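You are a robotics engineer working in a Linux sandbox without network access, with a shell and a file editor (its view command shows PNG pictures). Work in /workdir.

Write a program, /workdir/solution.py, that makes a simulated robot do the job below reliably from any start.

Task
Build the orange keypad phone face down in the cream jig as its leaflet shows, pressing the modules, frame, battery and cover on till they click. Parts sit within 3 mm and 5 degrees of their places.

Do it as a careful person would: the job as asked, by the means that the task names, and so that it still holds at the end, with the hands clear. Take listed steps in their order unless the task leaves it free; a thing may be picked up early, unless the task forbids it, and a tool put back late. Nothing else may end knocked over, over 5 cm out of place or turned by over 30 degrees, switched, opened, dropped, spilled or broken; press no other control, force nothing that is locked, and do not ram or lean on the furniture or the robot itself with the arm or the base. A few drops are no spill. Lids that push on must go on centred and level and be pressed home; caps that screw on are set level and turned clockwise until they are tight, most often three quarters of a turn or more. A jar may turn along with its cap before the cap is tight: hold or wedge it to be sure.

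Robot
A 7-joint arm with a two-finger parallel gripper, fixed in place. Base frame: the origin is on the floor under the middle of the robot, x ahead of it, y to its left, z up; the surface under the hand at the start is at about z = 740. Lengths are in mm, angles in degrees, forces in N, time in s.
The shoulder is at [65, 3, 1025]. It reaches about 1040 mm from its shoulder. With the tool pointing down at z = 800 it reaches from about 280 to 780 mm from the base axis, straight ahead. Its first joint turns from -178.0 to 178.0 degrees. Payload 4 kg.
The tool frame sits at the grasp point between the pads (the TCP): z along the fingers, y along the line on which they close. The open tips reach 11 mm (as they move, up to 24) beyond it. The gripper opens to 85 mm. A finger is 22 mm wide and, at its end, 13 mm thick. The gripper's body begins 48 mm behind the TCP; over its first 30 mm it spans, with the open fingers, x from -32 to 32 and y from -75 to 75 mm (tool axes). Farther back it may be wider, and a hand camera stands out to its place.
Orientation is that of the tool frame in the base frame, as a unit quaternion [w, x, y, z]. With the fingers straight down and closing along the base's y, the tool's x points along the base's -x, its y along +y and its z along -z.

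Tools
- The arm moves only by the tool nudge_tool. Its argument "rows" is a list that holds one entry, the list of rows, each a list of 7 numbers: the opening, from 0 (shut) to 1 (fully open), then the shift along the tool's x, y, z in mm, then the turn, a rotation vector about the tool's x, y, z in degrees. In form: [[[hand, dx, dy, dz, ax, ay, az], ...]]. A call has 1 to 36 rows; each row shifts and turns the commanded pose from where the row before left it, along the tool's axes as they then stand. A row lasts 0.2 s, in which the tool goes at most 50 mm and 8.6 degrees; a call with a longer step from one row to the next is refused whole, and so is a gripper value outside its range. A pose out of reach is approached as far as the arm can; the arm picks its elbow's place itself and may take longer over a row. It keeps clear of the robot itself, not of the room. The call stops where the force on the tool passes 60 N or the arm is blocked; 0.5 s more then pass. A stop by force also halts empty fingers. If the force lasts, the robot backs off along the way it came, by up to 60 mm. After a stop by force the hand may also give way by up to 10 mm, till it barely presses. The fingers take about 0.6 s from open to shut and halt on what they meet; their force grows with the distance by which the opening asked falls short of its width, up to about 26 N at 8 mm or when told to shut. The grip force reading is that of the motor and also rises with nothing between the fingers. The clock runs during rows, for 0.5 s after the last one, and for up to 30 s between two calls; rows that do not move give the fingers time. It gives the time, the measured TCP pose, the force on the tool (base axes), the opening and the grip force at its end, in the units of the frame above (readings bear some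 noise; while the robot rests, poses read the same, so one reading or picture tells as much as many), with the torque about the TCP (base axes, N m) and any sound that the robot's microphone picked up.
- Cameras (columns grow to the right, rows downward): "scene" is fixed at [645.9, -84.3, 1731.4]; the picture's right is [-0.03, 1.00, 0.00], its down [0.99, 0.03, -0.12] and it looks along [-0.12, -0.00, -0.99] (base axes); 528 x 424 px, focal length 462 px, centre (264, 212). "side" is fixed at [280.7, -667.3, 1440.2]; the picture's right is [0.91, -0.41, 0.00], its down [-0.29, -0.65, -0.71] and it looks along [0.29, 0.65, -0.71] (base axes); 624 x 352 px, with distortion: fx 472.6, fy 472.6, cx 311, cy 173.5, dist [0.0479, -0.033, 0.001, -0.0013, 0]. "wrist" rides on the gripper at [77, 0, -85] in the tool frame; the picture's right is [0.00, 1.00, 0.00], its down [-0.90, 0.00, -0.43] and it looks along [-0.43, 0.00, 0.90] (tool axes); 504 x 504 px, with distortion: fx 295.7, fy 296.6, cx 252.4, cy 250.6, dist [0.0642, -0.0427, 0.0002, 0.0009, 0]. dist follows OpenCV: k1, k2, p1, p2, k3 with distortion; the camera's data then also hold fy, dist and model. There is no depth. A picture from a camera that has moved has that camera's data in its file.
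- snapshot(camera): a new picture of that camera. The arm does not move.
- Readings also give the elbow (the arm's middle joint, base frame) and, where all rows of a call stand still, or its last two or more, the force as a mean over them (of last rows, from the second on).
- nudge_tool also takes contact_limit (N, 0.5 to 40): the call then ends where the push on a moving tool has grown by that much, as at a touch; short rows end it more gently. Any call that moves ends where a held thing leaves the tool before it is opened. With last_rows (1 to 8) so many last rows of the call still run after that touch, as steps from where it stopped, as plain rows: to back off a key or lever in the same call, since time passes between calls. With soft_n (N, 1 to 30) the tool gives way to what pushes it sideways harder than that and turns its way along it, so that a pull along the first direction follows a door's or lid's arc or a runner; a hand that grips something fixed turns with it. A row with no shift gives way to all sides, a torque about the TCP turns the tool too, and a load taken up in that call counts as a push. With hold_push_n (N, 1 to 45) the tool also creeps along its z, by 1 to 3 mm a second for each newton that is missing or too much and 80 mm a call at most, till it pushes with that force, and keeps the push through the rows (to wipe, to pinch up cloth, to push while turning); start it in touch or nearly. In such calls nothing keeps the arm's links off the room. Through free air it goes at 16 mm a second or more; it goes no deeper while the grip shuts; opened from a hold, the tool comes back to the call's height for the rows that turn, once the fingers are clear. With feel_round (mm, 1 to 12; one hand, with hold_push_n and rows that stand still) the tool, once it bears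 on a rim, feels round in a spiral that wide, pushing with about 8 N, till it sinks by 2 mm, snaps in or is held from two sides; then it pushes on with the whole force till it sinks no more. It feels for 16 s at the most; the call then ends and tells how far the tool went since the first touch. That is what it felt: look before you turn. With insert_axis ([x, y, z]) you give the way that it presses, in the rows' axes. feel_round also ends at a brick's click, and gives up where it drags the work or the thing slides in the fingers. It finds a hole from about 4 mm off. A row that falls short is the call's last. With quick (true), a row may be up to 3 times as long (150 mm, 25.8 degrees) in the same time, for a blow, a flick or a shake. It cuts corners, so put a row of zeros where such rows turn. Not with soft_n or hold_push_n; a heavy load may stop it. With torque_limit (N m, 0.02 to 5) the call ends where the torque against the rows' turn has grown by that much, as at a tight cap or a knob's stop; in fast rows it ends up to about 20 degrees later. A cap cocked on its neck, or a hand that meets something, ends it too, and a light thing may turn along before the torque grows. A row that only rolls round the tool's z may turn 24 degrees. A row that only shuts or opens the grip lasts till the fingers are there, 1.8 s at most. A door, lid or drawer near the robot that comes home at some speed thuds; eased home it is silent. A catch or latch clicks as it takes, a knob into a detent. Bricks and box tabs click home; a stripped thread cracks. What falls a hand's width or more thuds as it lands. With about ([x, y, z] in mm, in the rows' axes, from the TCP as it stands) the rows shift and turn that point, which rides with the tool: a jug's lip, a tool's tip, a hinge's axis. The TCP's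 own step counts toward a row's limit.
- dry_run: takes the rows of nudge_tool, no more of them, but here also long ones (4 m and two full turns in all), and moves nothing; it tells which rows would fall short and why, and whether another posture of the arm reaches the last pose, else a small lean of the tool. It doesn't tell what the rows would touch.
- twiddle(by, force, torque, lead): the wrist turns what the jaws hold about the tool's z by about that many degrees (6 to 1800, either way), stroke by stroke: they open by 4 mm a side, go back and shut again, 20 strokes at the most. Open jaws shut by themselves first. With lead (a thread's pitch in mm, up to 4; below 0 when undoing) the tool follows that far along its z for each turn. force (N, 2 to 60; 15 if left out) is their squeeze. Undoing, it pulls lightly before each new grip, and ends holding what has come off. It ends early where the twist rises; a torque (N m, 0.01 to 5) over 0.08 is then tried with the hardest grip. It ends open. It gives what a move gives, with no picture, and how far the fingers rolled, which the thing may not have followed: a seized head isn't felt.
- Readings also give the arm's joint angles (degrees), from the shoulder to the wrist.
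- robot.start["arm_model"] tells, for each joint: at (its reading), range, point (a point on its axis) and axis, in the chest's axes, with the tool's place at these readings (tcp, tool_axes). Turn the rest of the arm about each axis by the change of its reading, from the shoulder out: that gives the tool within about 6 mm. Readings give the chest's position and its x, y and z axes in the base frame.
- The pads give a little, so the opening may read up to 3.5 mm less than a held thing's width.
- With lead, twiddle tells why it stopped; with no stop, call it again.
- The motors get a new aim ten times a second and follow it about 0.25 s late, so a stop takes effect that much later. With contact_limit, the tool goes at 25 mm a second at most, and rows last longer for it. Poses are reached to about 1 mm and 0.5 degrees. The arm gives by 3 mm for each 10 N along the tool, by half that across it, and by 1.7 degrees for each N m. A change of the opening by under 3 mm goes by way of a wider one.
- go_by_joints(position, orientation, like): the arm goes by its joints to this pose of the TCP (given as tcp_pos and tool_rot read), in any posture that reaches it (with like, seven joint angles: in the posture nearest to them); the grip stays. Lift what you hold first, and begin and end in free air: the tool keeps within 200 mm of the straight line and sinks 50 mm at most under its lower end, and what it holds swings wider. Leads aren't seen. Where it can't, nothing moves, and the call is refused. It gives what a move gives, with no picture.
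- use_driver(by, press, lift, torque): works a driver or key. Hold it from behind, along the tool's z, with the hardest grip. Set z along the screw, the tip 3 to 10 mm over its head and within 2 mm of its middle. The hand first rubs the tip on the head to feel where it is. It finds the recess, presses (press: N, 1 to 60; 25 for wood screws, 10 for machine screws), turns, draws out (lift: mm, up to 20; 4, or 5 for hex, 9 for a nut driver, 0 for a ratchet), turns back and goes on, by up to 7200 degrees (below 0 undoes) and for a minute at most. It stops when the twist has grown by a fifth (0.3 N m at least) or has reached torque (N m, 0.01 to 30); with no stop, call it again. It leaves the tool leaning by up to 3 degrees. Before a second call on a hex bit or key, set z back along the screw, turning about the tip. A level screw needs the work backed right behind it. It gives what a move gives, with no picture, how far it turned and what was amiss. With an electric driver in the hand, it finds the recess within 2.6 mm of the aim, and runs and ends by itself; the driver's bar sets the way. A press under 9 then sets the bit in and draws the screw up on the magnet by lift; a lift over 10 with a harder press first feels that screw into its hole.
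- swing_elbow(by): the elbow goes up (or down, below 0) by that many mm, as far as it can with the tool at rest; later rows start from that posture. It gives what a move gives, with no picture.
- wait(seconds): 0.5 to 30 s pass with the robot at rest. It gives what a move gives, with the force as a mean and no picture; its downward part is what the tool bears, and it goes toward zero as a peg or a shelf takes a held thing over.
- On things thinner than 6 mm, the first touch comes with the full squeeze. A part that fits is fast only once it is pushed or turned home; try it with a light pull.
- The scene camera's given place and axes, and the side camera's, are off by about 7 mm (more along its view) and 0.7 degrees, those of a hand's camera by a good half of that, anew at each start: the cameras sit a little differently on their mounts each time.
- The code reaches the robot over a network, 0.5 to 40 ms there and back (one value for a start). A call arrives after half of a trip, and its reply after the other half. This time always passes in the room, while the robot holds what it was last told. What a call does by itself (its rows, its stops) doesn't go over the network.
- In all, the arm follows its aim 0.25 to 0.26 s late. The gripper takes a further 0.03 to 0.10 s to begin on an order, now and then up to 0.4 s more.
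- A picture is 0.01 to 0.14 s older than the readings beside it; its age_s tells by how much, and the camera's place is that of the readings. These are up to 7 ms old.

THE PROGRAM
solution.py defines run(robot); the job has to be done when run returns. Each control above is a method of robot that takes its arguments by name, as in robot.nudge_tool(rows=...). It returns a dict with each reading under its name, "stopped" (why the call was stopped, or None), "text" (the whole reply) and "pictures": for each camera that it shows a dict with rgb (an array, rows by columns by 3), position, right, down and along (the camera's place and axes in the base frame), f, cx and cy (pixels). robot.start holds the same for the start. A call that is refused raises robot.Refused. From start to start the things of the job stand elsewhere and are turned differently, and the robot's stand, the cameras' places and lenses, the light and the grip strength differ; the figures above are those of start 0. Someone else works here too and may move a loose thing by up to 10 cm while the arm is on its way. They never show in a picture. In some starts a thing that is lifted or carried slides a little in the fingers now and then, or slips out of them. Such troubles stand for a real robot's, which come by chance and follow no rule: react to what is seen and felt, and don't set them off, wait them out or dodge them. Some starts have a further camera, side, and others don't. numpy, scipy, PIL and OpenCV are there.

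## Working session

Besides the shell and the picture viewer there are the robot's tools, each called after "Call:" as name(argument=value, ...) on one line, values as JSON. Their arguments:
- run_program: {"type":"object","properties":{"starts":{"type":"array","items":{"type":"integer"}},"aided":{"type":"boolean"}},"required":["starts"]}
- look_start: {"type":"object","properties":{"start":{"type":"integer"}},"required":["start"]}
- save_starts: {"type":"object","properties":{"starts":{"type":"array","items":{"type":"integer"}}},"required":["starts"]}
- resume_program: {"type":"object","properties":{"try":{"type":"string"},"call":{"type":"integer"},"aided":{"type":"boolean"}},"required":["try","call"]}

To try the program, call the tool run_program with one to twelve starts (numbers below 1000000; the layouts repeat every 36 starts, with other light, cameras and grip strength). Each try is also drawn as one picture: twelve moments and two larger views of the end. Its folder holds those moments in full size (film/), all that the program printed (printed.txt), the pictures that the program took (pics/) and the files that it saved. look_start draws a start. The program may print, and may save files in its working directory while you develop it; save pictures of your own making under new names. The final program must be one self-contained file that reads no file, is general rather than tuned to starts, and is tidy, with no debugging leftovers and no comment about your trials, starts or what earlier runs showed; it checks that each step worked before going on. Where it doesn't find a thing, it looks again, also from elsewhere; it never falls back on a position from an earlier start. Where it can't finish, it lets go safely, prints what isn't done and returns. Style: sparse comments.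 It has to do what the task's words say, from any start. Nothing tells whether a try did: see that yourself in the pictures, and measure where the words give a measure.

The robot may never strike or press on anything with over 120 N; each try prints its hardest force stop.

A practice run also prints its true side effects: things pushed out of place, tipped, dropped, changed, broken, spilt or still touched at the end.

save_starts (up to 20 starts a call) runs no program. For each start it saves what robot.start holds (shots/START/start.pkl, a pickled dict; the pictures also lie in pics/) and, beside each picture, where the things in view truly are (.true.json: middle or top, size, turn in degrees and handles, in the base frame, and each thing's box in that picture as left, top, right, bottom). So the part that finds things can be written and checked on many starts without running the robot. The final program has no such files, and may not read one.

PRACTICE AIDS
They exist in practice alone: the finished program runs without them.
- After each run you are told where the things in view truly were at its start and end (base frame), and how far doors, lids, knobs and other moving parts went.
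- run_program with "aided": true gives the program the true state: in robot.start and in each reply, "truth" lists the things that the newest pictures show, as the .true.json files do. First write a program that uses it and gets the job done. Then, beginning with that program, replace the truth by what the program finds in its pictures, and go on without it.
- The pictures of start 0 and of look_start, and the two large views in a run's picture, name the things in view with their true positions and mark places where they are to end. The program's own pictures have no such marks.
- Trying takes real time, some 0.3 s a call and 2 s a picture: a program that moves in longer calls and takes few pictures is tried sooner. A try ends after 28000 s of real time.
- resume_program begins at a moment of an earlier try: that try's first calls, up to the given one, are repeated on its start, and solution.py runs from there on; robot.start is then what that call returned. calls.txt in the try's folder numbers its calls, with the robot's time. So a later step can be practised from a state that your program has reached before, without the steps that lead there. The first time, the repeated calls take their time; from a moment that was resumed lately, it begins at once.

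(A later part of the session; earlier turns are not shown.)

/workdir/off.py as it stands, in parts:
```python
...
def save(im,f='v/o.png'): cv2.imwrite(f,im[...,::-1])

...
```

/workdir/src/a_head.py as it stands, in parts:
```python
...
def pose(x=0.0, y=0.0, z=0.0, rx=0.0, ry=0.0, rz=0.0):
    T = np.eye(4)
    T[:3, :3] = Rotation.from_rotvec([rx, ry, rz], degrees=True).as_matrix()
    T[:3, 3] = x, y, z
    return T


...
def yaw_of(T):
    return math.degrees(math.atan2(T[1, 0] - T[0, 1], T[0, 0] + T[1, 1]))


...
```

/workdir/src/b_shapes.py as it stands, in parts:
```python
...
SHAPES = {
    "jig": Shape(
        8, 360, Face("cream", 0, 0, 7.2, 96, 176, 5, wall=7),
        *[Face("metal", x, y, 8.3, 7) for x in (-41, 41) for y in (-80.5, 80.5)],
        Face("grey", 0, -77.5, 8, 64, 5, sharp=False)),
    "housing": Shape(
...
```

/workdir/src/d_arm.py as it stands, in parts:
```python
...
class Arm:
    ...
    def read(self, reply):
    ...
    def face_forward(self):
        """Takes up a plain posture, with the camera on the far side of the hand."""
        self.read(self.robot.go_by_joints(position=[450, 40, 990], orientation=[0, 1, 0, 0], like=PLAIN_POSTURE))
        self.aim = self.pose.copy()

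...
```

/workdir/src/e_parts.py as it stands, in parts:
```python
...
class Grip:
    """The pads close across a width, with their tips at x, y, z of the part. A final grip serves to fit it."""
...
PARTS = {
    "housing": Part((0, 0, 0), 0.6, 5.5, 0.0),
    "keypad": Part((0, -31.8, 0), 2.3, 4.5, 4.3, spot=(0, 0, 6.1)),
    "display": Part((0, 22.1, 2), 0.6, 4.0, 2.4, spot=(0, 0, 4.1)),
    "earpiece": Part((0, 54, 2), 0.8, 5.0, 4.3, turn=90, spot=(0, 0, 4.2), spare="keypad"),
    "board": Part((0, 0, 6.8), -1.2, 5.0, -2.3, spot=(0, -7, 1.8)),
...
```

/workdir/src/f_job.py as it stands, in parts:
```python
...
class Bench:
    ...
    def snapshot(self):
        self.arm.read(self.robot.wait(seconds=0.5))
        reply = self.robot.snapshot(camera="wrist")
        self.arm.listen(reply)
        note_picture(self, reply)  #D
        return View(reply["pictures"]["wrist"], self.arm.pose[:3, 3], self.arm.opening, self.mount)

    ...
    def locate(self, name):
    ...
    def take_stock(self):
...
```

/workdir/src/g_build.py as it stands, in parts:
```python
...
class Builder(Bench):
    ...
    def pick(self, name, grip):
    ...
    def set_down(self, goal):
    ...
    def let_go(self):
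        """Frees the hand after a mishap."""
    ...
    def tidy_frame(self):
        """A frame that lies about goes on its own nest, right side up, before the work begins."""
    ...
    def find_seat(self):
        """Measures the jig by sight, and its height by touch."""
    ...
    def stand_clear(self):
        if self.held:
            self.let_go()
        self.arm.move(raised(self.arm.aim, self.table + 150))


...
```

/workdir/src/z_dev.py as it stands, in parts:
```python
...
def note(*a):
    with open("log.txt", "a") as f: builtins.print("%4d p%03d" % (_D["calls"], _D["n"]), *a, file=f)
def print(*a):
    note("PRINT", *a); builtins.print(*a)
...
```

```bash
cd /workdir && sed -n 125,150p src/g_build.py; cat src/c_view.py
```

```text
        approach = T @ grip.tool @ pose(z=-shape.height - 6)
        self.travel(approach)
        if arm.miss(approach) > 3:
            raise Mishap(f"the {name} is out of reach this way")
        seen, agree = fit([self.snapshot()], shape, T, (50, 50, 0, 0, 0, 0 if shape.small else 50), (4, 3, 2, 1.5))
        note("  before", S(inv(T) @ seen), round(agree, 2))  #D
        if agree < 0.4 or gap(seen, T) > 2:
            raise Mishap(f"the {name} is no longer where it was")
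        T = self.where[name] = shifted(T, *(seen[:3, 3] - T[:3, 3]) / 2)
        target = T @ grip.tool
        self.handled.add(name)
        if grip.final or self.on_nest(T) and not self.upset(name):
            arm.move(target @ pose(z=-1), pace=2.5, contact_limit=3)
            arm.settle(target, (1.0, 0.7, 0.4))
            arm.set_opening(*grip.openings)
        else:
            self.grope(target, grip)
        off = inv(target) @ arm.pose
        self.held, self.grip = name, grip
        self.hold = inv(grip.tool @ pose(off[0, 3], 0, off[2, 3], ry=turn_of(off)[1]))
        note("  shut", arm.opening, arm.force, off[:3, 3])  #D
        if not self.holding() or arm.opening > grip.width + 2:
            self.release()
            raise Mishap(f"the grip on the {name} missed")
        self.lift(name)
        self.misses, self.dragged = [], []


# ---------------------------------------------------------------- wrist pictures

CAMERA = np.array([[0, -0.9028, -0.43, 77], [1, 0, 0, 0], [0, -0.43, 0.9028, -85], [0, 0, 0, 1]])


def tip_reach(opening):
    """How far the fingertips reach beyond the TCP."""
    return float(np.interp(opening, [0, 12.5, 25, 38, 51, 58, 65, 75, 85.4],
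                           [23.9, 24.2, 23.8, 22.7, 20.8, 19.5, 17.7, 14.7, 10.7]))


class Mount:
    """Where the camera really sits on the tool, and by how many pixels bright things swell in its pictures."""

    def __init__(self):
        self.place, self.swell = CAMERA, 0.0


class View:
    def __init__(self, picture, tcp, opening, mount):
        u, _, vt = np.linalg.svd(np.array([picture["right"], picture["down"], picture["along"]]).T)
        self.tool = pose(*tcp)
        self.tool[:3, :3] = u @ vt @ CAMERA[:3, :3].T
        self.opening, self.mount = opening, mount
        self.focal = np.array([picture["f"], picture.get("fy", picture["f"])])
        self.centre = np.array([picture["cx"], picture["cy"]]) - 0.5
        self.dist = picture.get("dist", np.zeros(5))
        self.image = cv2.GaussianBlur(np.asarray(picture["rgb"], np.float32), (0, 0), 0.7)
        self.gain = float(np.median(self.image[:len(self.image) // 2])) / 120

    @property
    def camera(self):
        return self.tool @ self.mount.place

    def project(self, points):
        q = apply(inv(self.camera), points)
        depth = np.maximum(q[..., 2], 1e-3)
        x, y = np.clip(q[..., 0] / depth, -1.3, 1.3), np.clip(q[..., 1] / depth, -1.3, 1.3)
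        k1, k2, p1, p2 = self.dist[:4]
        r = x * x + y * y
        g = 1 + r * (k1 + r * k2)
        return np.stack([x * g + 2 * p1 * x * y + p2 * (r + 2 * x * x),
                         y * g + 2 * p2 * x * y + p1 * (r + 2 * y * y)], -1) * self.focal + self.centre

    def sees(self, points, margin=1.0):
        """Which points lie in the picture and not behind the hand."""
        uv = self.project(points)
        rows, cols = self.image.shape[:2]
        seen = (uv[..., 0] > 4) & (uv[..., 0] < cols - 5) & (uv[..., 1] > 4) & (uv[..., 1] < rows * 0.86)
        eye = self.mount.place[:3, 3]
        ray = apply(inv(self.tool), points) - eye
        half, tip = self.opening / 2, tip_reach(self.opening)
        for x in (11, 4, -4, -11):
            s = (x + margin * np.sign(x) - eye[0]) / np.minimum(ray[..., 0], -1e-6)
            y, rise = np.abs(eye[1] + s * ray[..., 1]), tip - eye[2] - s * ray[..., 2]
            outer = half + 9 + 1.2 * np.maximum(rise, 0)
            seen &= ~((s < 1) & (rise > -margin) & (y > half - margin) & (y < outer + margin))
        return seen

    def sample(self, uv):
        uv = uv.astype(np.float32)
        return cv2.remap(self.image, uv[..., 0], uv[..., 1], cv2.INTER_CUBIC, borderMode=cv2.BORDER_REPLICATE)


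class Edges:
    """The edges that a view shows next to those of a shape at a given pose."""

    def __init__(self, view, shape, T, reach, covered=None):
        eye = apply(inv(T), view.camera[:3, 3])
        points = shape.points.copy()
        facing = np.einsum("ij,ij->i", eye - points, shape.normals) > 0
        points[facing, 2] -= shape.walls[facing]
        keep = view.sees(apply(T, points))
        if covered is not None:
            keep &= ~covered(apply(T, points), view)
        self.view, self.points, self.owner = view, points[keep], shape.owner[keep]
        self.share = keep.mean()
        if not keep.any():
            self.pixels = self.across = np.zeros((0, 2))
            self.weight = self.contrast = np.zeros(0)
            return
        normals, changes = shape.normals[keep], shape.changes[keep]
        uv = view.project(apply(T, self.points))
        along = view.project(apply(T, self.points + 0.1 * np.cross([0, 0, 1], normals))) - uv
        along /= np.linalg.norm(along, axis=1, keepdims=True) + 1e-9
        self.across = along[:, ::-1] * (1, -1)
        outward = view.project(apply(T, self.points + 0.1 * normals)) - uv
        self.across *= np.sign(np.einsum("ij,ij->i", outward, self.across))[:, None]

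        steps = np.arange(-reach - 1, reach + 1.01, 0.5)
        line = uv[:, None] + steps[None, :, None] * self.across[:, None]
        profile = sum(view.sample(line + k * along[:, None]) for k in (-0.8, 0, 0.8)) / 3
        slope = profile[:, 2:] - profile[:, :-2]
        known = changes.any(axis=1)[:, None]
        strength = np.where(known, np.einsum("ijk,ik->ij", slope, changes), np.linalg.norm(slope, axis=2))
        before, here, after = strength[:, :-2], strength[:, 1:-1], strength[:, 2:]
        offsets = steps[2:-2] + 0.25 * (before - after) / np.minimum(before - 2 * here + after, -1e-6)
        peak = (here >= before) & (here > after) & (here > 4)
        merit = np.where(peak, np.sqrt(np.abs(here)) * np.exp(-0.5 * (steps[2:-2] / (0.7 * reach)) ** 2), 0)
        best = np.arange(len(uv)), merit.argmax(axis=1)
        self.weight = np.where(peak[best], np.minimum(here[best] / 25, 1), 0)
        self.pixels = uv + np.where(peak[best], offsets[best], 0)[:, None] * self.across
        inner, outer = view.sample(np.array([self.pixels + k * self.across for k in (-1.5, 1.5)])).mean(-1).clip(0) + 10
        self.contrast = np.tanh(np.log(outer / inner))

    def misfit(self, T):
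        off = np.einsum("ij,ij->i", self.view.project(apply(T, self.points)) - self.pixels, self.across)
        return off - self.view.mount.swell * self.contrast


def solve(misfit, weight, slack, softness, prior=None):
    """Robust Gauss-Newton from zero. slack is each unknown's expected spread about prior."""
    slack = np.asarray(slack, float)
    prior = np.zeros(len(slack)) if prior is None else prior
    x, free = np.zeros(len(slack)), np.flatnonzero(slack)
    r = misfit(x)
    J = np.stack([(misfit(0.01 * np.eye(len(x))[i]) - r) / 0.01 for i in free], axis=1)
    for _ in range(6):
        w = weight / (1 + ((r + J @ x[free]) / softness) ** 2) ** 2
        normal = J.T @ (J * w[:, None]) + np.diag(slack[free] ** -2)
        x[free] = np.linalg.solve(normal, prior[free] / slack[free] ** 2 - J.T @ (w * r))
    return x


LEVEL = (50, 50, 0, 0, 0, 50)
ANY_HEIGHT = (50, 50, 20, 0, 0, 50)
FREE = (50, 50, 20, 20, 20, 50)


def fit(views, shape, T, slack=LEVEL, reaches=(6, 4, 3, 2, 1.5, 1.5), covered=None):
    """Refines a pose on the pictures' edges. Returns it with the share of edges that agree."""
    slack = np.array(slack, float)
    slack[5] *= shape.period > 0
    lift = pose(z=shape.top)
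    start, agree = T, np.zeros(0)
    for reach in reaches:
        found = [Edges(view, shape, T, reach, covered) for view in views]
        weight = np.concatenate([e.weight for e in found])
        if np.count_nonzero(weight) < 12 or max(e.share for e in found) < 0.2:
            return T, 0.0

        def moved(x, T=T):
            return T @ lift @ pose(*x) @ inv(lift)

        def misfit(x):
            return np.concatenate([e.misfit(moved(x)) for e in found])

        back = inv(T @ lift) @ start @ lift
        x = solve(misfit, weight, slack, 0.6 * reach, np.r_[back[:3, 3], turn_of(back)])
        agree = (np.abs(misfit(x)) < 0.8) & (weight > 0)
        T = moved(x)
    return T, float(agree.mean())
```

```bash
cd /workdir && cat src/d_arm.py src/z_dev.py; cat > solution.py <<'E'
def run(robot):
    s = robot.start
    print({k: s[k] for k in ("tcp_pos", "wrist_force", "torque", "width", "grasp_force") if k in s}, s.get("text", "")[:300])
    r = robot.snapshot(camera="wrist")
    print([t for t in r["truth"] if "loudspeaker" in str(t)])
E
```

```text
# ---------------------------------------------------------------- the arm

DOWNWARD = pose(rx=180)
STILL = (0, 0, 0, 0, 0, 0)
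JIGGLE = [(0, 0, -0.3, 0, 0, 0), (0, 0, 0.3, 0, 0, 0)]
PLAIN_POSTURE = [5, 15, 0, 85, 0, 80, -5]
SHOULDER, ARM_LENGTH, WRIST_LENGTH = np.array([60, 0, 1025]), 720, 310


class Mishap(Exception):
    """A step went wrong and may be tried again."""


class Unfinished(Exception):
    """The job cannot go on."""


def heading_of(tool):
    return yaw_of(tool @ DOWNWARD)


def azimuth(point):
    return math.degrees(math.atan2(point[1] - SHOULDER[1], point[0] - SHOULDER[0]))


def overreach(tool):
    return max(0.0, np.linalg.norm(apply(tool, (0, 0, -WRIST_LENGTH)) - SHOULDER) - ARM_LENGTH)


def strain(tool):
    return overreach(tool) + max(0.0, abs(heading_of(tool) - azimuth(tool[:3, 3])) - 125) / 4


def vantage(point, height, heading, ahead, aside=0.0):
    """A tool pose that has the camera over a point, leaning towards the robot where reach demands it."""
    tool = pose(*point, rz=heading) @ pose(ahead, aside, height) @ DOWNWARD @ pose(*-CAMERA[:3, 3])
    pivot = pose(*point, rz=azimuth(point))
    for _ in range(25):
        if overreach(tool):
            tool = pivot @ pose(ry=-1) @ inv(pivot) @ tool
    return tool


def between(A, B, share):
    """A tool pose on the way from A to B. The wrist turns the way round that its range allows."""
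    ends = np.array([[*T[:3, 3], *turn_of(T @ DOWNWARD @ pose(rz=-heading_of(T))), heading_of(T)] for T in (A, B)])
    *leaning, heading = ends[0] + share * (ends[1] - ends[0])
    return pose(*leaning) @ pose(rz=heading) @ DOWNWARD


def hand_for(opening):
    return float(np.interp(opening, [0, 12.5, 24.9, 38.2, 51.2, 64.7, 85.4], [0, 0.15, 0.3, 0.45, 0.6, 0.75, 1]))


class Arm:
    """Keeps track of the commanded pose (aim), which the rows add to, beside the measured one."""

    def __init__(self, robot):
        self.robot, self.hand, self.snaps, self.pops = robot, 1.0, 0, 0
        self.read(robot.start)
        self.aim = self.pose.copy()

    def read(self, reply):
        w, x, y, z = reply["tool_rot"]
        self.pose = pose(*reply["tcp_pos"])
        self.pose[:3, :3] = Rotation.from_quat([x, y, z, w]).as_matrix()
        self.opening, self.stopped = reply["width"], reply.get("stopped")
        self.force = np.array(reply.get("mean force", reply["wrist_force"]))
        self.listen(reply)
        note_reply(self, reply)  #D

    def listen(self, reply):
        """A catch snaps as it takes, and pops if it comes undone."""
        heard = reply.get("text", "").partition("heard:")[2].split("\n")[0]
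        self.snaps += heard.count("snap") + heard.count("click")
        self.pops += heard.count("pop")

    def face_forward(self):
        """Takes up a plain posture, with the camera on the far side of the hand."""
        self.read(self.robot.go_by_joints(position=[450, 40, 990], orientation=[0, 1, 0, 0], like=PLAIN_POSTURE))
        self.aim = self.pose.copy()

    def miss(self, target):
        return float(np.linalg.norm(self.pose[:3, 3] - target[:3, 3]))

    def nudge(self, steps, **options):
        for start in range(0, len(steps), 36):
            rows = [[self.hand, *map(float, step)] for step in steps[start:start + 36]]
            self.read(self.robot.nudge_tool(rows=[rows], **options))
            for row in rows:
                self.aim = self.aim @ pose(*row[1:])
            astray = self.miss(self.aim) > 8
            if self.stopped or astray or "hold_push_n" in options:
                self.aim = self.pose.copy()
            if self.stopped or astray:
                return

    def steps(self, start, target, pace=35):
        """Rows along a straight line that start and end gently."""
        turn = 2 * np.linalg.norm(turn_of(inv(start) @ between(start, target, 0.5)))
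        length = max(np.linalg.norm(target[:3, 3] - start[:3, 3]), 4.6 * turn, 1e-6)
        steps, done, stride, here = [], 0.0, 2.0, start
        while done < length - 1e-9:
            stride = min(pace, 2.5 * stride, 0.5 * (length - done) + 0.4, length - done)
            done += stride
            there = between(start, target, done / length)
            step, here = inv(here) @ there, there
            steps.append((*step[:3, 3], *turn_of(step)))
        return steps

    def move(self, *targets, pace=35, **options):
        starts = (self.aim, *targets)
        self.nudge([s for a, b in zip(starts, targets) for s in self.steps(a, b, pace)], **options)
        if self.stopped:
            raise Mishap(f"the arm stopped: {self.stopped}")

    def withdraw(self, distance):
        """Backs away along the fingers, slowly at first."""
        self.move(self.aim @ pose(z=-4), soft_n=30, pace=2)
        self.move(self.aim @ pose(z=4 - distance), pace=8)

    def settle(self, target, tolerance, tries=40):
        """Small moves land a little differently each time: repeat them till one lands close enough."""
        def near(k):
            return np.linalg.norm(apply(inv(target), self.pose[:3, 3]) / tolerance) < 1 + (1.2 * k / tries) ** 3

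        for k in range(tries):
            if near(k):
                self.nudge([STILL], soft_n=30)
                if near(k):
                    return
            self.aim[:3, 3] += (self.pose[:3, 3] - self.aim[:3, 3]) / min(k + 2, 6)
            if k < 2:
                self.aim[:3, :3] = between(self.aim, self.pose, 0.7)[:3, :3]
            self.nudge(self.steps(self.aim, target) + JIGGLE)
            if self.stopped:
                raise Mishap(f"the arm stopped: {self.stopped}")
            if np.linalg.norm(self.force) > 3:
                self.ease()
                return

    def sound(self, depth, rise):
        """Sinks slowly, by depth or till it touches something, and then rises a little."""
        self.nudge(self.steps(self.aim, shifted(self.aim, dz=-depth), pace=0.5), contact_limit=1.5)
        note("  sound", self.stopped is not None, self.force, self.pose[2, 3])  #D
        touched = bool(self.stopped)
        self.move(shifted(self.aim, dz=rise), soft_n=30)
        return touched

    def set_opening(self, *openings, bearing=False):
        """Goes through the openings one by one, so that the pads meet and leave a part slowly."""
        self.hand = hand_for(openings[-1])
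        rows = [[hand_for(opening), *STILL] for opening in openings for _ in range(2 + 2 * bearing)]
        self.read(self.robot.nudge_tool(rows=[rows], **{"hold_push_n": 1.5} if bearing else {"soft_n": 30}))
        if bearing:
            self.aim = self.pose.copy()

    def push(self, force, calls=3):
        """Creeps along the fingers till they push with that force."""
        for _ in range(calls):
            self.nudge([STILL] * 6, hold_push_n=force)
            if -self.force @ self.pose[:3, 2] > 0.7 * force:
                return True
        return False

    def ease(self):
        self.nudge([STILL] * 10, hold_push_n=1)
        self.move(self.aim @ pose(z=-0.5), soft_n=30)

    @property
    def tips(self):
        """Height of the fingertips."""
        return self.pose[2, 3] + self.pose[2, 2] * tip_reach(self.opening)


import pickle, builtins
np.set_printoptions(precision=2, suppress=True, linewidth=200)
_D = {"n": 0, "calls": 0, "clock": 0, "truth": None}
_KNOWN = {'clock','tcp_pos','tool_rot','wrist_force','mean force','torque','width','grasp_force','joint angles','elbow',"joints allow a turn about the tool's z of",'chest position','chest axes'}
def S(T): return '(%.2f %.2f %.2f | %.1f %.1f %.2f)' % (*T[:3, 3], *turn_of(pose(rz=-yaw_of(T)) @ T)[:2], yaw_of(T))
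def note(*a):
    with open("log.txt", "a") as f: builtins.print("%4d p%03d" % (_D["calls"], _D["n"]), *a, file=f)
def print(*a):
    note("PRINT", *a); builtins.print(*a)
def note_reply(arm, reply):
    _D["calls"] += reply.get("clock", 0) > 0
    extra = [l for l in reply.get("text", "").split("\n") if l.split(":")[0] not in _KNOWN]
    if extra and _D["calls"]: note("    !", extra, reply.get("stopped"), arm.pose[:3, 3], arm.opening)
def note_picture(bench, reply):
    picture = reply['pictures']['wrist']
    _D["n"] += 1; _D["calls"] += 1
    pickle.dump({"pictures": {"wrist": picture}, "arm": {"tcp_pos": bench.arm.pose[:3, 3], "width": bench.arm.opening}, "place": bench.mount.place, "swell": bench.mount.swell, "truth": reply.get("truth")}, open("%03d.pkl" % _D["n"], "wb"))
```

Call:
resume_program(try="046_start220", call=373, aided=true)

```text
start 220: the program ran to its end; ended at 627 s after 1 calls; force stops 0; side effects: none; picture: runs/047_start220/film.png
truly, at the start (base frame, mm): front housing middle [496.0, 74.0, 757.0], turned -92.0 degrees; rubber keypad middle [470.0, -243.0, 755.0], turned -88.0 degrees; display module middle [468.0, -323.0, 754.0], turned -95.0 degrees; earpiece middle [606.0, -231.0, 754.0], turned -86.0 degrees; main board middle [493.0, -16.0, 754.0], turned -94.0 degrees; round loudspeaker middle [545.0, -245.0, 755.0], turned -91.0 degrees; camera block middle [634.0, -287.0, 756.0], turned -85.0 degrees; torch lamp middle [633.0, -339.0, 756.0], turned -91.0 degrees; buzzer motor middle [656.0, -232.0, 755.0], turned -96.0 degrees; middle frame middle [692.0, 61.0, 759.0], turned 50.0 degrees; block battery middle [553.0, -325.0, 757.0], turned -87.0 degrees; battery cover middle [653.0, -22.0,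 754.0], turned -92.0 degrees; shell board middle [575.0, 26.0, 746.0], turned -92.0 degrees; module board middle [564.0, -285.0, 746.0], turned -91.0 degrees
truly, at the end (base frame, mm): front housing middle [565.0, -115.0, 753.0], turned -90.0 degrees; rubber keypad middle [533.0, -116.0, 751.0], turned -90.0 degrees; display module middle [587.0, -116.0, 752.0], turned -90.0 degrees; earpiece middle [619.0, -115.0, 752.0], turned -90.0 degrees; main board middle [565.0, -115.0, 757.0], turned -90.0 degrees; round loudspeaker middle [592.0, -115.0, 761.0], turned -97.0 degrees; camera block middle [634.0, -287.0, 756.0], turned -85.0 degrees; torch lamp middle [633.0, -339.0, 756.0], turned -91.0 degrees; buzzer motor middle [656.0, -232.0, 755.0], turned -96.0 degrees; middle frame middle [659.0, 68.0, 755.0], turned -93.0 degrees; block battery middle [553.0, -325.0, 757.0], turned -87.0 degrees; battery cover middle [653.0, -22.0, 754.0], turned -92.0 degrees; shell board middle [575.0, 26.0, 746.0], turned -92.0 degrees; module board middle [564.0, -285.0, 746.0], turned -91.0 degrees; keypad phone leaflet middle [908.0, -175.0, 873.0], turned -91.0 degrees; power bank sleeve middle [685.0, 245.0, 781.0], turned -87.0 degrees
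{'tcp_pos': [592.7, -115.4, 794.0], 'wrist_force': [0.2, -0.6, 0.8], 'torque': [0.0, 0.02, -0.01], 'width': 15.3, 'grasp_force': 0.1} taken
[{'name': 'round loudspeaker', 'centre': [592.0, -115.0, 761.0], 'size': [24.0, 24.0, 7.0], 'yaw': -97.0, 'tilt': 1, 'foot_top_z': [757.0, 764.0]}]
```

```bash
cd /workdir && ls runs/047_start220 runs/047_start220/pics | tail -12; tail -4 runs/047_start220/calls.txt; cat runs/046_start220/pics/414_wrist.json; python -c "
from PIL import Image
import glob
b=sorted(glob.glob('runs/047_start220/pics/*wrist.png'))[-1]
W=Image.new('RGB',(1600,800))
for i,k in enumerate(['runs/046_start220/pics/414_wrist.png',b]):
    W.paste(Image.open(k).convert('RGB').crop((170,200,330,360)).resize((800,800),Image.BICUBIC),(800*i,0))
W.save('/tmp/m220.png')"
```

```text
calls.txt
film
film.png
pics
printed.txt
solution.py

runs/047_start220/pics:
415_wrist.json
415_wrist.png
416_wrist.json
416_wrist.png
371 626.0 s nudge_tool
372 627.0 s wait
373 627.1 s snapshot
374 627.1 s snapshot
{"position": [668.9, -116.3, 877.3], "right": [0.0005, -1.0, -0.0036], "down": [-0.9052, -0.002, 0.425], "along": [-0.425, 0.0031, -0.9052], "f": 295.7, "cx": 252.4, "cy": 250.6, "fy": 296.6, "dist": [0.0642, -0.0427, 0.0002, 0.0009, 0], "model": "radial", "age_s": 0.039}
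```

View /tmp/m220.png

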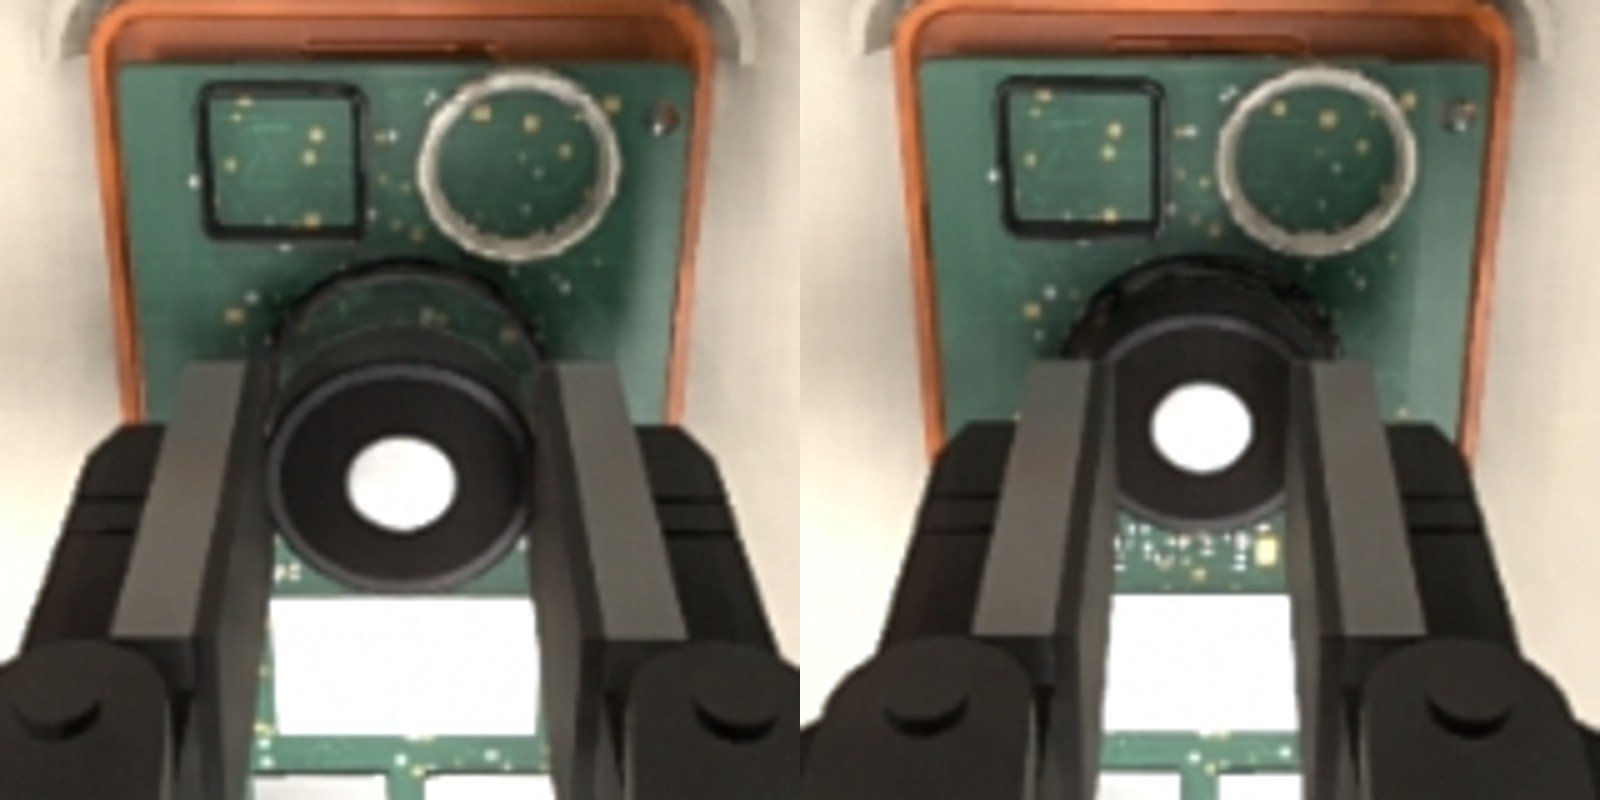

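```bash
cd /workdir && cat mk.py; cat x17.py; sed -n 1,62p src/a_head.py; grep -n "speaker\|lamp" src/b_shapes.py src/c_w_search.py
```

```text
import glob,sys
final='final' in sys.argv
s=''.join(open(f).read() for f in sorted(glob.glob('/workdir/src/[a-y]_*.py')))
if final: s=''.join(l for l in s.splitlines(True) if not l.rstrip().endswith('#D'))
else: s+=open('/workdir/src/z_dev.py').read()
for f in sys.argv[1:]:
    if f!='final': s+='\n\n'+open(f).read()
open('/workdir/solution.py','w').write(s);compile(s,'s','exec');print(len(s.splitlines()),'lines')
class Ghost(Builder):
    def fit_part(self, name):
        rng = self.rng
        if name in self.plan:
            shape, old = min(self.trays.items(), key=lambda it: gap(it[1], self.where[name]))
            a = np.radians(rng.uniform(170, 190) if shape.h > 300 else rng.uniform(170, 280))
            d = rng.uniform(40, 100)
            new = shifted(old, d * np.cos(a), d * np.sin(a)) @ pose(rz=rng.uniform(-10, 10))
            M = new @ inv(old)
            for poses in (self.where, self.nests):
                poses.update({o: M @ T for o, T in poses.items() if shape.distance(apply(inv(old), T[:3, 3])[:2]) < 0 and o != "jig"})
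            self.trays[shape] = new
            note("  GHOST", name, S(inv(old) @ new))
        return super().fit_part(name)
def run(robot):
    b = Ghost(robot)
    b.rng = np.random.default_rng(int(robot.start['pictures']['wrist']['rgb'].sum()))
    b.plan = set(b.rng.choice(list(PARTS), 8, replace=False))
    try:
        b.build(); print("built")
    except (Mishap, Unfinished, robot.Refused) as why:
        print(f"Stopped: {why}")
    b.stand_clear()
"""Assembles the keypad phone in its jig, guided by the wrist camera and by touch.

Lengths are in mm and angles in degrees. A pose is a 4 x 4 matrix. A part's own frame has its
origin under its middle, y towards the phone's top end and z up.
"""
import functools
import itertools
import math
import operator

import cv2
import numpy as np
from scipy import fft
from scipy.optimize import linprog
from scipy.spatial.transform import Rotation

first = operator.itemgetter(0)


# ---------------------------------------------------------------- geometry

def pose(x=0.0, y=0.0, z=0.0, rx=0.0, ry=0.0, rz=0.0):
    T = np.eye(4)
    T[:3, :3] = Rotation.from_rotvec([rx, ry, rz], degrees=True).as_matrix()
    T[:3, 3] = x, y, z
    return T


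def inv(T):
    return np.linalg.inv(T)


def apply(T, points):
    return np.asarray(points) @ T[:3, :3].T + T[:3, 3]


def turn_of(T):
    return Rotation.from_matrix(T[:3, :3]).as_rotvec(degrees=True)


def yaw_of(T):
    return math.degrees(math.atan2(T[1, 0] - T[0, 1], T[0, 0] + T[1, 1]))


def tilt_of(T):
    return math.degrees(math.acos(np.clip(T[2, 2], -1, 1)))


def wrap(angle, period=360):
    return (angle + period / 2) % period - period / 2


def shifted(T, dx=0.0, dy=0.0, dz=0.0):
    return pose(dx, dy, dz) @ T


def raised(T, z):
    return shifted(T, dz=max(0.0, z - T[2, 3]))


def gap(A, B):
    return float(np.linalg.norm(A[:2, 3] - B[:2, 3]))
src/b_shapes.py:114:    "speaker": Shape(7, 0, Face("dark", 0, 0, 4.4, 23.4, wall=5.5), Face("metal", 0, 0, 6.6, 9.1)),
src/b_shapes.py:117:    "lamp": Shape(8, 0, Face("white", 0, 0, 7.8, 13.3), Face("gold", 0, 0, 8.2, 4.7)),
src/b_shapes.py:142:    "speaker": [Shape(7, 0, Face("dark", 0, 0, 6.8, 23.6, wall=4.5)),
src/b_shapes.py:148:    "lamp": [Shape(8, 0, Face("silver", 0, 0, 8, 13.6, wall=7)),
```

```bash
cd /workdir && cat src/c_w_search.py | sed -n 60,205p
```

```text
@functools.lru_cache(maxsize=None)
def stencil(shape, step, yaw):
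    """The grain and the colour masks that a shape would show in a chart."""
    c, s = math.cos(math.radians(yaw)), math.sin(math.radians(yaw))
    half = [int((abs(a) * shape.w + abs(b) * shape.h) / 2 / step) + 4 for a, b in ((c, s), (s, c))]
    x, y = np.meshgrid(*[(np.arange(6 * n + 3) - 3 * n - 1) * step / 3 for n in half])
    index = shape.paint(np.dstack([c * x + s * y, c * y - s * x]))
    ground = (150, 150, 150) if shape.faces[0].colour in ("green", "smoke") else (110, 110, 110)
    stand_in = {"metal": (200, 200, 200), "gloss": (30, 30, 30), "hole": ground}
    paints = np.float32([COLOURS[f.colour] or stand_in[f.colour] for f in shape.faces] + [ground])

    def shrunk(image):
        return cv2.resize(np.float32(image), (2 * half[0] + 1, 2 * half[1] + 1), interpolation=cv2.INTER_AREA)

    masks = {}
    for colour in {f.colour for f in shape.faces if COLOURS[f.colour]}:
        mask = shrunk(np.isin(index, [i for i, f in enumerate(shape.faces) if f.colour == colour])) ** 3
        masks[colour] = mask / math.sqrt(mask.sum() + 1)
    total = sum(mask.sum() for mask in masks.values())
    edges = grain(cv2.GaussianBlur(shrunk(paints[index]), (0, 0), 0.5))
    edges, body = edges / (edges ** 2).sum(), shrunk(index >= 0)
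    return ({"cos": edges[..., 0], "sin": edges[..., 1]}, {k: mask / total for k, mask in masks.items()},
            {"body": body / body.sum()})


def search(chart, shape, yaw, count):
    """The best matches of a shape in a chart, as (score, pose). Among turns that look alike, that nearest to yaw."""
    stride = int(min(30, 270 * chart.step / max(shape.w, shape.h))) or 1
    spread = shape.period / 2
    best, turn = np.zeros((2, *chart.seen.shape), np.float32)
    for angle in range(round((yaw - spread) / stride), round((yaw + spread) / stride) + 1):
        outline, colour, seen = map(chart.match, stencil(shape, chart.step, angle * stride % 360))
        score = np.clip(outline, 0, 1.1) * colour / np.maximum(seen, 0.6) ** 1.3
        turn[score > best] = angle * stride
        best = np.maximum(best, score)
    found = []
    for _ in range(count):
        row, col = np.unravel_index(best.argmax(), best.shape)
        x, y = chart.low + chart.step * np.array([col, row])
        angle = float(turn[row, col]) if shape.period else yaw
        found.append((float(best[row, col]), pose(x, y, chart.z - shape.top, rz=angle)))
        cv2.circle(best, (int(col), int(row)), int(0.4 * min(shape.w, shape.h) / chart.step) + 2, 0, -1)
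    return found


def colour_match(view, shape, T):
    """How well a view shows a shape's colours at a pose, from 0 to 1. A small part has to show that of its body."""
    seen = view.sees(apply(T, shape.spots))
    rgb = np.maximum(view.sample(view.project(apply(T, shape.spots))[None])[0], 0)
    shown = {colour: likeness(rgb[seen & (shape.spot_colours == colour)], colour, view.gain)
             for colour in set(shape.spot_colours[seen])}
    if shape.faces[0].colour not in shown:
        return 0.0
    match = np.average([spots.mean() for spots in shown.values()],
                       weights=[len(spots) ** 0.5 for spots in shown.values()])
    return float(min(match, 2 * shown[shape.faces[0].colour].mean()) if shape.small else match)


def marks_shown(views, shape, T):
    """The share of the marks within a shape's outline that the views show clearly."""
    found = [Edges(view, shape, T, 2) for view in views]
    marks = np.concatenate([(e.weight * (np.abs(e.misfit(T)) < 1))[e.owner > 0] for e in found])
    return marks.sum() / max(len(marks), 1)


def sightings(view, shape, floor, slack, yaw=0.0, centre=None, count=2):
    """Where a view may show a shape that stands at about the height of floor, as (merit, pose), the best first."""
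    step = 1.0 if shape.small else 3.0 if shape.long else 2.0
    chart = Chart(view, floor + shape.top, step, centre, 0.6 * shape.h + 30)
    reach = float(np.clip(1.6 * step * view.focal[0] / (view.camera[2, 3] - chart.z), 4, 10))
    found = []
    for score, T in search(chart, shape, yaw, count):
        if score > 0.1:
            T, agree = fit([view], shape, T, slack, (reach, 0.7 * reach, 4, 3, 2))
            found.append((math.sqrt(score * agree * colour_match(view, shape, T)), T))
    return sorted(found, key=first, reverse=True)


def along_sight(view, shape, T, dz):
    """The pose, higher by dz, that has a shape at the same place in the picture."""
    ray = apply(T, (0, 0, shape.top)) - view.camera[:3, 3]
    return shifted(T, *ray * dz / ray[2])


def best_fit(views, shape, seeds, slack):
    """Fits from each seed, then from knocks to the best fit, so as not to get caught on the wrong edges."""
    def best(starts):
        return max((fit(views, shape, T, slack, (5, 4, 3, 2, 1.5, 1.5)) for T in starts), key=lambda item: item[1])

    tilt = 25 if shape.small else 7
    T, agree = best(seeds)
    for _ in range(4):
        knocks = [T @ pose(rz=180)] if shape.period == 360 else []
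        if slack[2]:
            knocks += [along_sight(view, shape, T, dz) for view in views for dz in (-12, -6, 6, 12)]
        for k in (-1, 1):
            knocks += [T @ pose(3 * k), T @ pose(0, 3 * k)]
            if slack[3]:
                knocks += [T @ pose(z=shape.top, **{axis: k * tilt}) @ pose(z=-shape.top) for axis in ("rx", "ry")]
        other, more = best(knocks)
        if more < agree + 0.01:
            break
        T, agree = other, more
    return T, agree


def stereo_fit(views, shape, sighted, slack, floors):
    """A pose from (view, pose) sightings. A thing is taken to lie flat on a floor unless another pose fits better."""
    def flat(sighted):
        return [along_sight(view, shape, pose(*seed[:3, 3], rz=yaw_of(seed)), floor - seed[2, 3])
                for floor in floors for view, seed in sighted]

    T, agree = best_fit(views, shape, [seed for _, seed in sighted], slack)
    if shape.small:
        level, less = best_fit(views, shape, flat([(views[0], T), *sighted]), ANY_HEIGHT)
        if less > 0.6 or agree < 0.7:
            T, agree = level, less
    level, less = max((fit(views, shape, seed) for seed in flat([(views[0], T), *sighted])),
                      key=lambda item: item[1] - 0.03 * abs(item[0][2, 3] - T[2, 3]))
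    note("  stereo", S(T), round(agree, 2), S(level), round(less, 2))  #D
    alike = abs(T[2, 3] - level[2, 3]) < 1.5 + shape.small and tilt_of(T) < 150 / shape.h
    return (level, less) if less > agree - (0.2 if alike else 0.08) or T[2, 3] < min(floors) - 2 else (T, agree)


def refit(view, shape, T, covered=None):
    """The pose of a level thing that is known to within a millimetre or two."""
    seeds = [T @ pose(*shift) for shift in ((0, 0), (-1, 0), (1, 0), (0, -1), (0, 1))]
    return max((fit([view], shape, seed, LEVEL, (3, 2, 1.5, 1.5), covered) for seed in seeds),
               key=lambda item: item[1] - 0.08 * gap(item[0], T))


def adjust(mount, poses, edges, softness):
    """Improves the camera's data and the poses of level things together, from edges in several views."""
    place, swell, names = mount.place, mount.swell, list(poses)

    def moved(x):
        mount.place, mount.swell = place @ pose(*x[:6]), swell + x[6]
        return {name: poses[name] @ pose(*row[:3], rz=row[3]) for name, row in zip(names, x[7:].reshape(-1, 4))}

    def misfit(x):
        now = moved(x)
        return np.concatenate([e.misfit(now[name]) for name, e in edges])

    weight = np.concatenate([e.weight for _, e in edges])
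    return moved(solve(misfit, weight, (8, 8, 8, 1, 1, 1, 0.5 * (softness < 3)) + (20,) * 4 * len(names), softness))
```

```bash
cd /workdir && cat > x18.py <<'E'
def run(robot):
    b = Builder(robot)
    arm = b.arm
    arm.face_forward(); b.take_stock(); b.tidy_frame(); b.find_seat()
    def truth(name):
        key = {"speaker": "loudspeaker", "lamp": "torch lamp"}[name]
        r = robot.snapshot(camera="wrist")
        t = [t for t in r["truth"] if key in t["name"]]
        return (t[0]["yaw"], t[0]["tilt"]) if t else (None, None)
    name = "speaker"
    for k, turn in enumerate([0, 0, 0, 3, 6, 9, 12, 15, 18, 21, 0, 0, -4, -8, -12, 0]):
        try:
            T = b.locate(name)
            y0 = truth(name)
            b.where[name] = T = pose(*T[:3, 3], rz=y0[0] + turn)
            grip = Grip(0, 0, 0, PARTS[name].tips, SHAPES[name].w, 0, 0, True)
            b.pick(name, grip)
            y1, w1 = truth(name), arm.opening
            arm.read(robot.wait(seconds=12))
            y2, w2 = truth(name), arm.opening
            b.set_down(pose(*b.nests[name][:3, 3], rz=yaw_of(T)))
            y3 = truth(name)
            note("CYC", turn, y0, y1, y2, y3, w1, w2)
        except Mishap as why:
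            note("CYC", turn, why); b.let_go()
    b.stand_clear()
E
python mk.py x18.py
```

```text
1682 lines
```

Call:
run_program(starts=[220,216,217,222], aided=true)

```text
start 220: the program ran to its end; ended at 1053 s after 575 calls; force stops 0; side effects: none; picture: runs/048_start220/film.png
truly, at the start (base frame, mm): front housing middle [496.0, 74.0, 757.0], turned -92.0 degrees; rubber keypad middle [470.0, -243.0, 755.0], turned -88.0 degrees; display module middle [468.0, -323.0, 754.0], turned -95.0 degrees; earpiece middle [606.0, -231.0, 754.0], turned -86.0 degrees; main board middle [493.0, -16.0, 754.0], turned -94.0 degrees; round loudspeaker middle [545.0, -245.0, 755.0], turned -91.0 degrees; camera block middle [634.0, -287.0, 756.0], turned -85.0 degrees; torch lamp middle [633.0, -339.0, 756.0], turned -91.0 degrees; buzzer motor middle [656.0, -232.0, 755.0], turned -96.0 degrees; middle frame middle [692.0, 61.0, 759.0], turned 50.0 degrees; block battery middle [553.0, -325.0, 757.0], turned -87.0 degrees; battery cover middle [653.0, -22.0, 754.0], turned -92.0 degrees; shell board middle [575.0, 26.0, 746.0], turned -92.0 degrees; module board middle [564.0, -285.0, 746.0], turned -91.0 degrees
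truly, at the end (base frame, mm): front housing middle [496.0, 74.0, 757.0], turned -92.0 degrees; rubber keypad middle [471.0, -243.0, 755.0], turned -88.0 degrees; display module middle [469.0, -323.0, 754.0], turned -95.0 degrees; earpiece middle [606.0, -231.0, 754.0], turned -86.0 degrees; main board middle [493.0, -16.0, 754.0], turned -94.0 degrees; round loudspeaker middle [546.0, -245.0, 755.0], turned -91.0 degrees; camera block middle [635.0, -287.0, 756.0], turned -85.0 degrees; torch lamp middle [633.0, -339.0, 756.0], turned -91.0 degrees; buzzer motor middle [656.0, -232.0, 755.0], turned -96.0 degrees; middle frame middle [659.0, 68.0, 755.0], turned -92.0 degrees; block battery middle [554.0, -325.0, 757.0], turned -87.0 degrees; battery cover middle [653.0, -22.0, 754.0], turned -92.0 degrees; module board middle [565.0, -285.0, 746.0], turned -91.0 degrees; shell board middle [575.0, 26.0, 746.0], turned -92.0 degrees; keypad phone leaflet middle [908.0, -175.0, 873.0], turned -91.0 degrees

start 216: the program ran to its end; ended at 1032 s after 570 calls; force stops 0; side effects: none; picture: runs/048_start216/film.png
truly, at the start (base frame, mm): front housing middle [508.0, 110.0, 757.0], turned -82.0 degrees; rubber keypad middle [484.0, -231.0, 755.0], turned -91.0 degrees; display module middle [478.0, -310.0, 754.0], turned -98.0 degrees; earpiece middle [619.0, -225.0, 754.0], turned -89.0 degrees; main board middle [521.0, 21.0, 754.0], turned -84.0 degrees; round loudspeaker middle [558.0, -236.0, 755.0], turned -94.0 degrees; camera block middle [645.0, -282.0, 756.0], turned -88.0 degrees; torch lamp middle [642.0, -334.0, 756.0], turned -94.0 degrees; buzzer motor middle [669.0, -229.0, 755.0], turned -99.0 degrees;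 middle frame middle [592.0, -94.0, 757.0], turned -38.0 degrees; block battery middle [563.0, -316.0, 757.0], turned -90.0 degrees; battery cover middle [679.0, 43.0, 754.0], turned -82.0 degrees; shell board middle [594.0, 77.0, 746.0], turned -82.0 degrees; push button middle [505.0, 255.0, 757.0], turned -90.0 degrees; port bung middle [471.0, 289.0, 757.0], turned -87.0 degrees; charge display middle [539.0, 293.0, 757.0], turned -94.0 degrees
truly, at the end (base frame, mm): front housing middle [508.0, 110.0, 757.0], turned -82.0 degrees; rubber keypad middle [484.0, -231.0, 755.0], turned -91.0 degrees; display module middle [478.0, -310.0, 754.0], turned -98.0 degrees; earpiece middle [620.0, -225.0, 754.0], turned -89.0 degrees; main board middle [521.0, 21.0, 754.0], turned -84.0 degrees; round loudspeaker middle [559.0, -237.0, 755.0], turned -94.0 degrees; camera block middle [646.0, -282.0, 756.0], turned -88.0 degrees; torch lamp middle [642.0, -334.0, 756.0], turned -94.0 degrees; buzzer motor middle [670.0, -229.0, 755.0], turned -99.0 degrees; middle frame middle [669.0, 133.0, 755.0], turned -82.0 degrees; block battery middle [563.0, -316.0, 757.0], turned -90.0 degrees; battery cover middle [679.0, 43.0, 754.0], turned -82.0 degrees; module board middle [576.0, -277.0, 746.0], turned -94.0 degrees; shell board middle [594.0, 77.0, 746.0], turned -82.0 degrees; keypad phone leaflet middle [912.0, -124.0, 873.0], turned -97.0 degrees

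start 217: the program ran to its end; ended at 1074 s after 598 calls; force stops 0; side effects: none; picture: runs/048_start217/film.png
truly, at the start (base frame, mm): front housing middle [535.0, 276.0, 757.0], turned -84.0 degrees; rubber keypad middle [484.0, -48.0, 755.0], turned -90.0 degrees; display module middle [480.0, -128.0, 754.0], turned -97.0 degrees; earpiece middle [620.0, -40.0, 754.0], turned -88.0 degrees; main board middle [544.0, 187.0, 754.0], turned -86.0 degrees; round loudspeaker middle [559.0, -52.0, 755.0], turned -93.0 degrees; camera block middle [647.0, -96.0, 756.0], turned -87.0 degrees; torch lamp middle [645.0, -148.0, 756.0], turned -93.0 degrees; buzzer motor middle [670.0, -42.0, 755.0], turned -98.0 degrees; middle frame middle [694.0, 292.0, 759.0], turned -84.0 degrees; block battery middle [565.0, -132.0, 757.0], turned -89.0 degrees; battery cover middle [703.0, 203.0, 754.0], turned -84.0 degrees; module board middle [577.0, -93.0, 746.0], turned -93.0 degrees; shell board middle [619.0, 240.0, 746.0], turned -84.0 degrees
truly, at the end (base frame, mm): front housing middle [535.0, 276.0, 757.0], turned -84.0 degrees; rubber keypad middle [484.0, -48.0, 755.0], turned -90.0 degrees; display module middle [481.0, -128.0, 754.0], turned -97.0 degrees; earpiece middle [620.0, -40.0, 754.0], turned -88.0 degrees; main board middle [544.0, 187.0, 754.0], turned -86.0 degrees; round loudspeaker middle [560.0, -53.0, 755.0], turned -92.0 degrees; camera block middle [647.0, -96.0, 756.0], turned -87.0 degrees; torch lamp middle [645.0, -148.0, 756.0], turned -93.0 degrees; buzzer motor middle [670.0, -42.0, 755.0], turned -98.0 degrees; middle frame middle [694.0, 292.0, 759.0], turned -84.0 degrees; block battery middle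 [566.0, -132.0, 757.0], turned -89.0 degrees; battery cover middle [703.0, 203.0, 754.0], turned -84.0 degrees; module board middle [577.0, -93.0, 746.0], turned -93.0 degrees; shell board middle [619.0, 240.0, 746.0], turned -84.0 degrees; keypad phone leaflet middle [928.0, 73.0, 873.0], turned -91.0 degrees

start 222: the program ran to its end; ended at 1081 s after 589 calls; force stops 0; side effects: none; picture: runs/048_start222/film.png
truly, at the start (base frame, mm): front housing middle [497.0, 233.0, 757.0], turned -90.0 degrees; rubber keypad middle [413.0, -155.0, 755.0], turned -88.0 degrees; display module middle [412.0, -235.0, 754.0], turned -95.0 degrees; earpiece middle [548.0, -142.0, 754.0], turned -86.0 degrees; main board middle [498.0, 143.0, 754.0], turned -92.0 degrees; round loudspeaker middle [488.0, -156.0, 755.0], turned -91.0 degrees; camera block middle [578.0, -197.0, 756.0], turned -85.0 degrees; torch lamp middle [577.0, -249.0, 756.0], turned -91.0 degrees; buzzer motor middle [598.0, -142.0, 755.0], turned -96.0 degrees; middle frame middle [421.0, 13.0, 754.0], turned 55.0 degrees; block battery middle [497.0, -236.0, 757.0], turned -87.0 degrees; battery cover middle [658.0, 144.0, 754.0], turned -90.0 degrees; module board middle [508.0, -196.0, 746.0], turned -91.0 degrees
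truly, at the end (base frame, mm): front housing middle [497.0, 233.0, 757.0], turned -90.0 degrees; rubber keypad middle [413.0, -155.0, 755.0], turned -88.0 degrees; display module middle [412.0, -235.0, 754.0], turned -95.0 degrees; earpiece middle [548.0, -142.0, 754.0], turned -86.0 degrees; main board middle [498.0, 143.0, 754.0], turned -92.0 degrees; round loudspeaker middle [488.0, -157.0, 755.0], turned -89.0 degrees; camera block middle [578.0, -197.0, 756.0], turned -85.0 degrees; torch lamp middle [577.0, -249.0, 756.0], turned -91.0 degrees; buzzer motor middle [598.0, -143.0, 755.0], turned -96.0 degrees; middle frame middle [659.0, 236.0, 755.0], turned -90.0 degrees; block battery middle [497.0, -236.0, 757.0], turned -87.0 degrees; battery cover middle [658.0, 144.0, 754.0], turned -90.0 degrees; module board middle [508.0, -196.0, 746.0], turned -91.0 degrees; shell board middle [578.0, 189.0, 746.0], turned -90.0 degrees; keypad phone leaflet middle [868.0, 3.0, 873.0], turned -84.0 degrees
```

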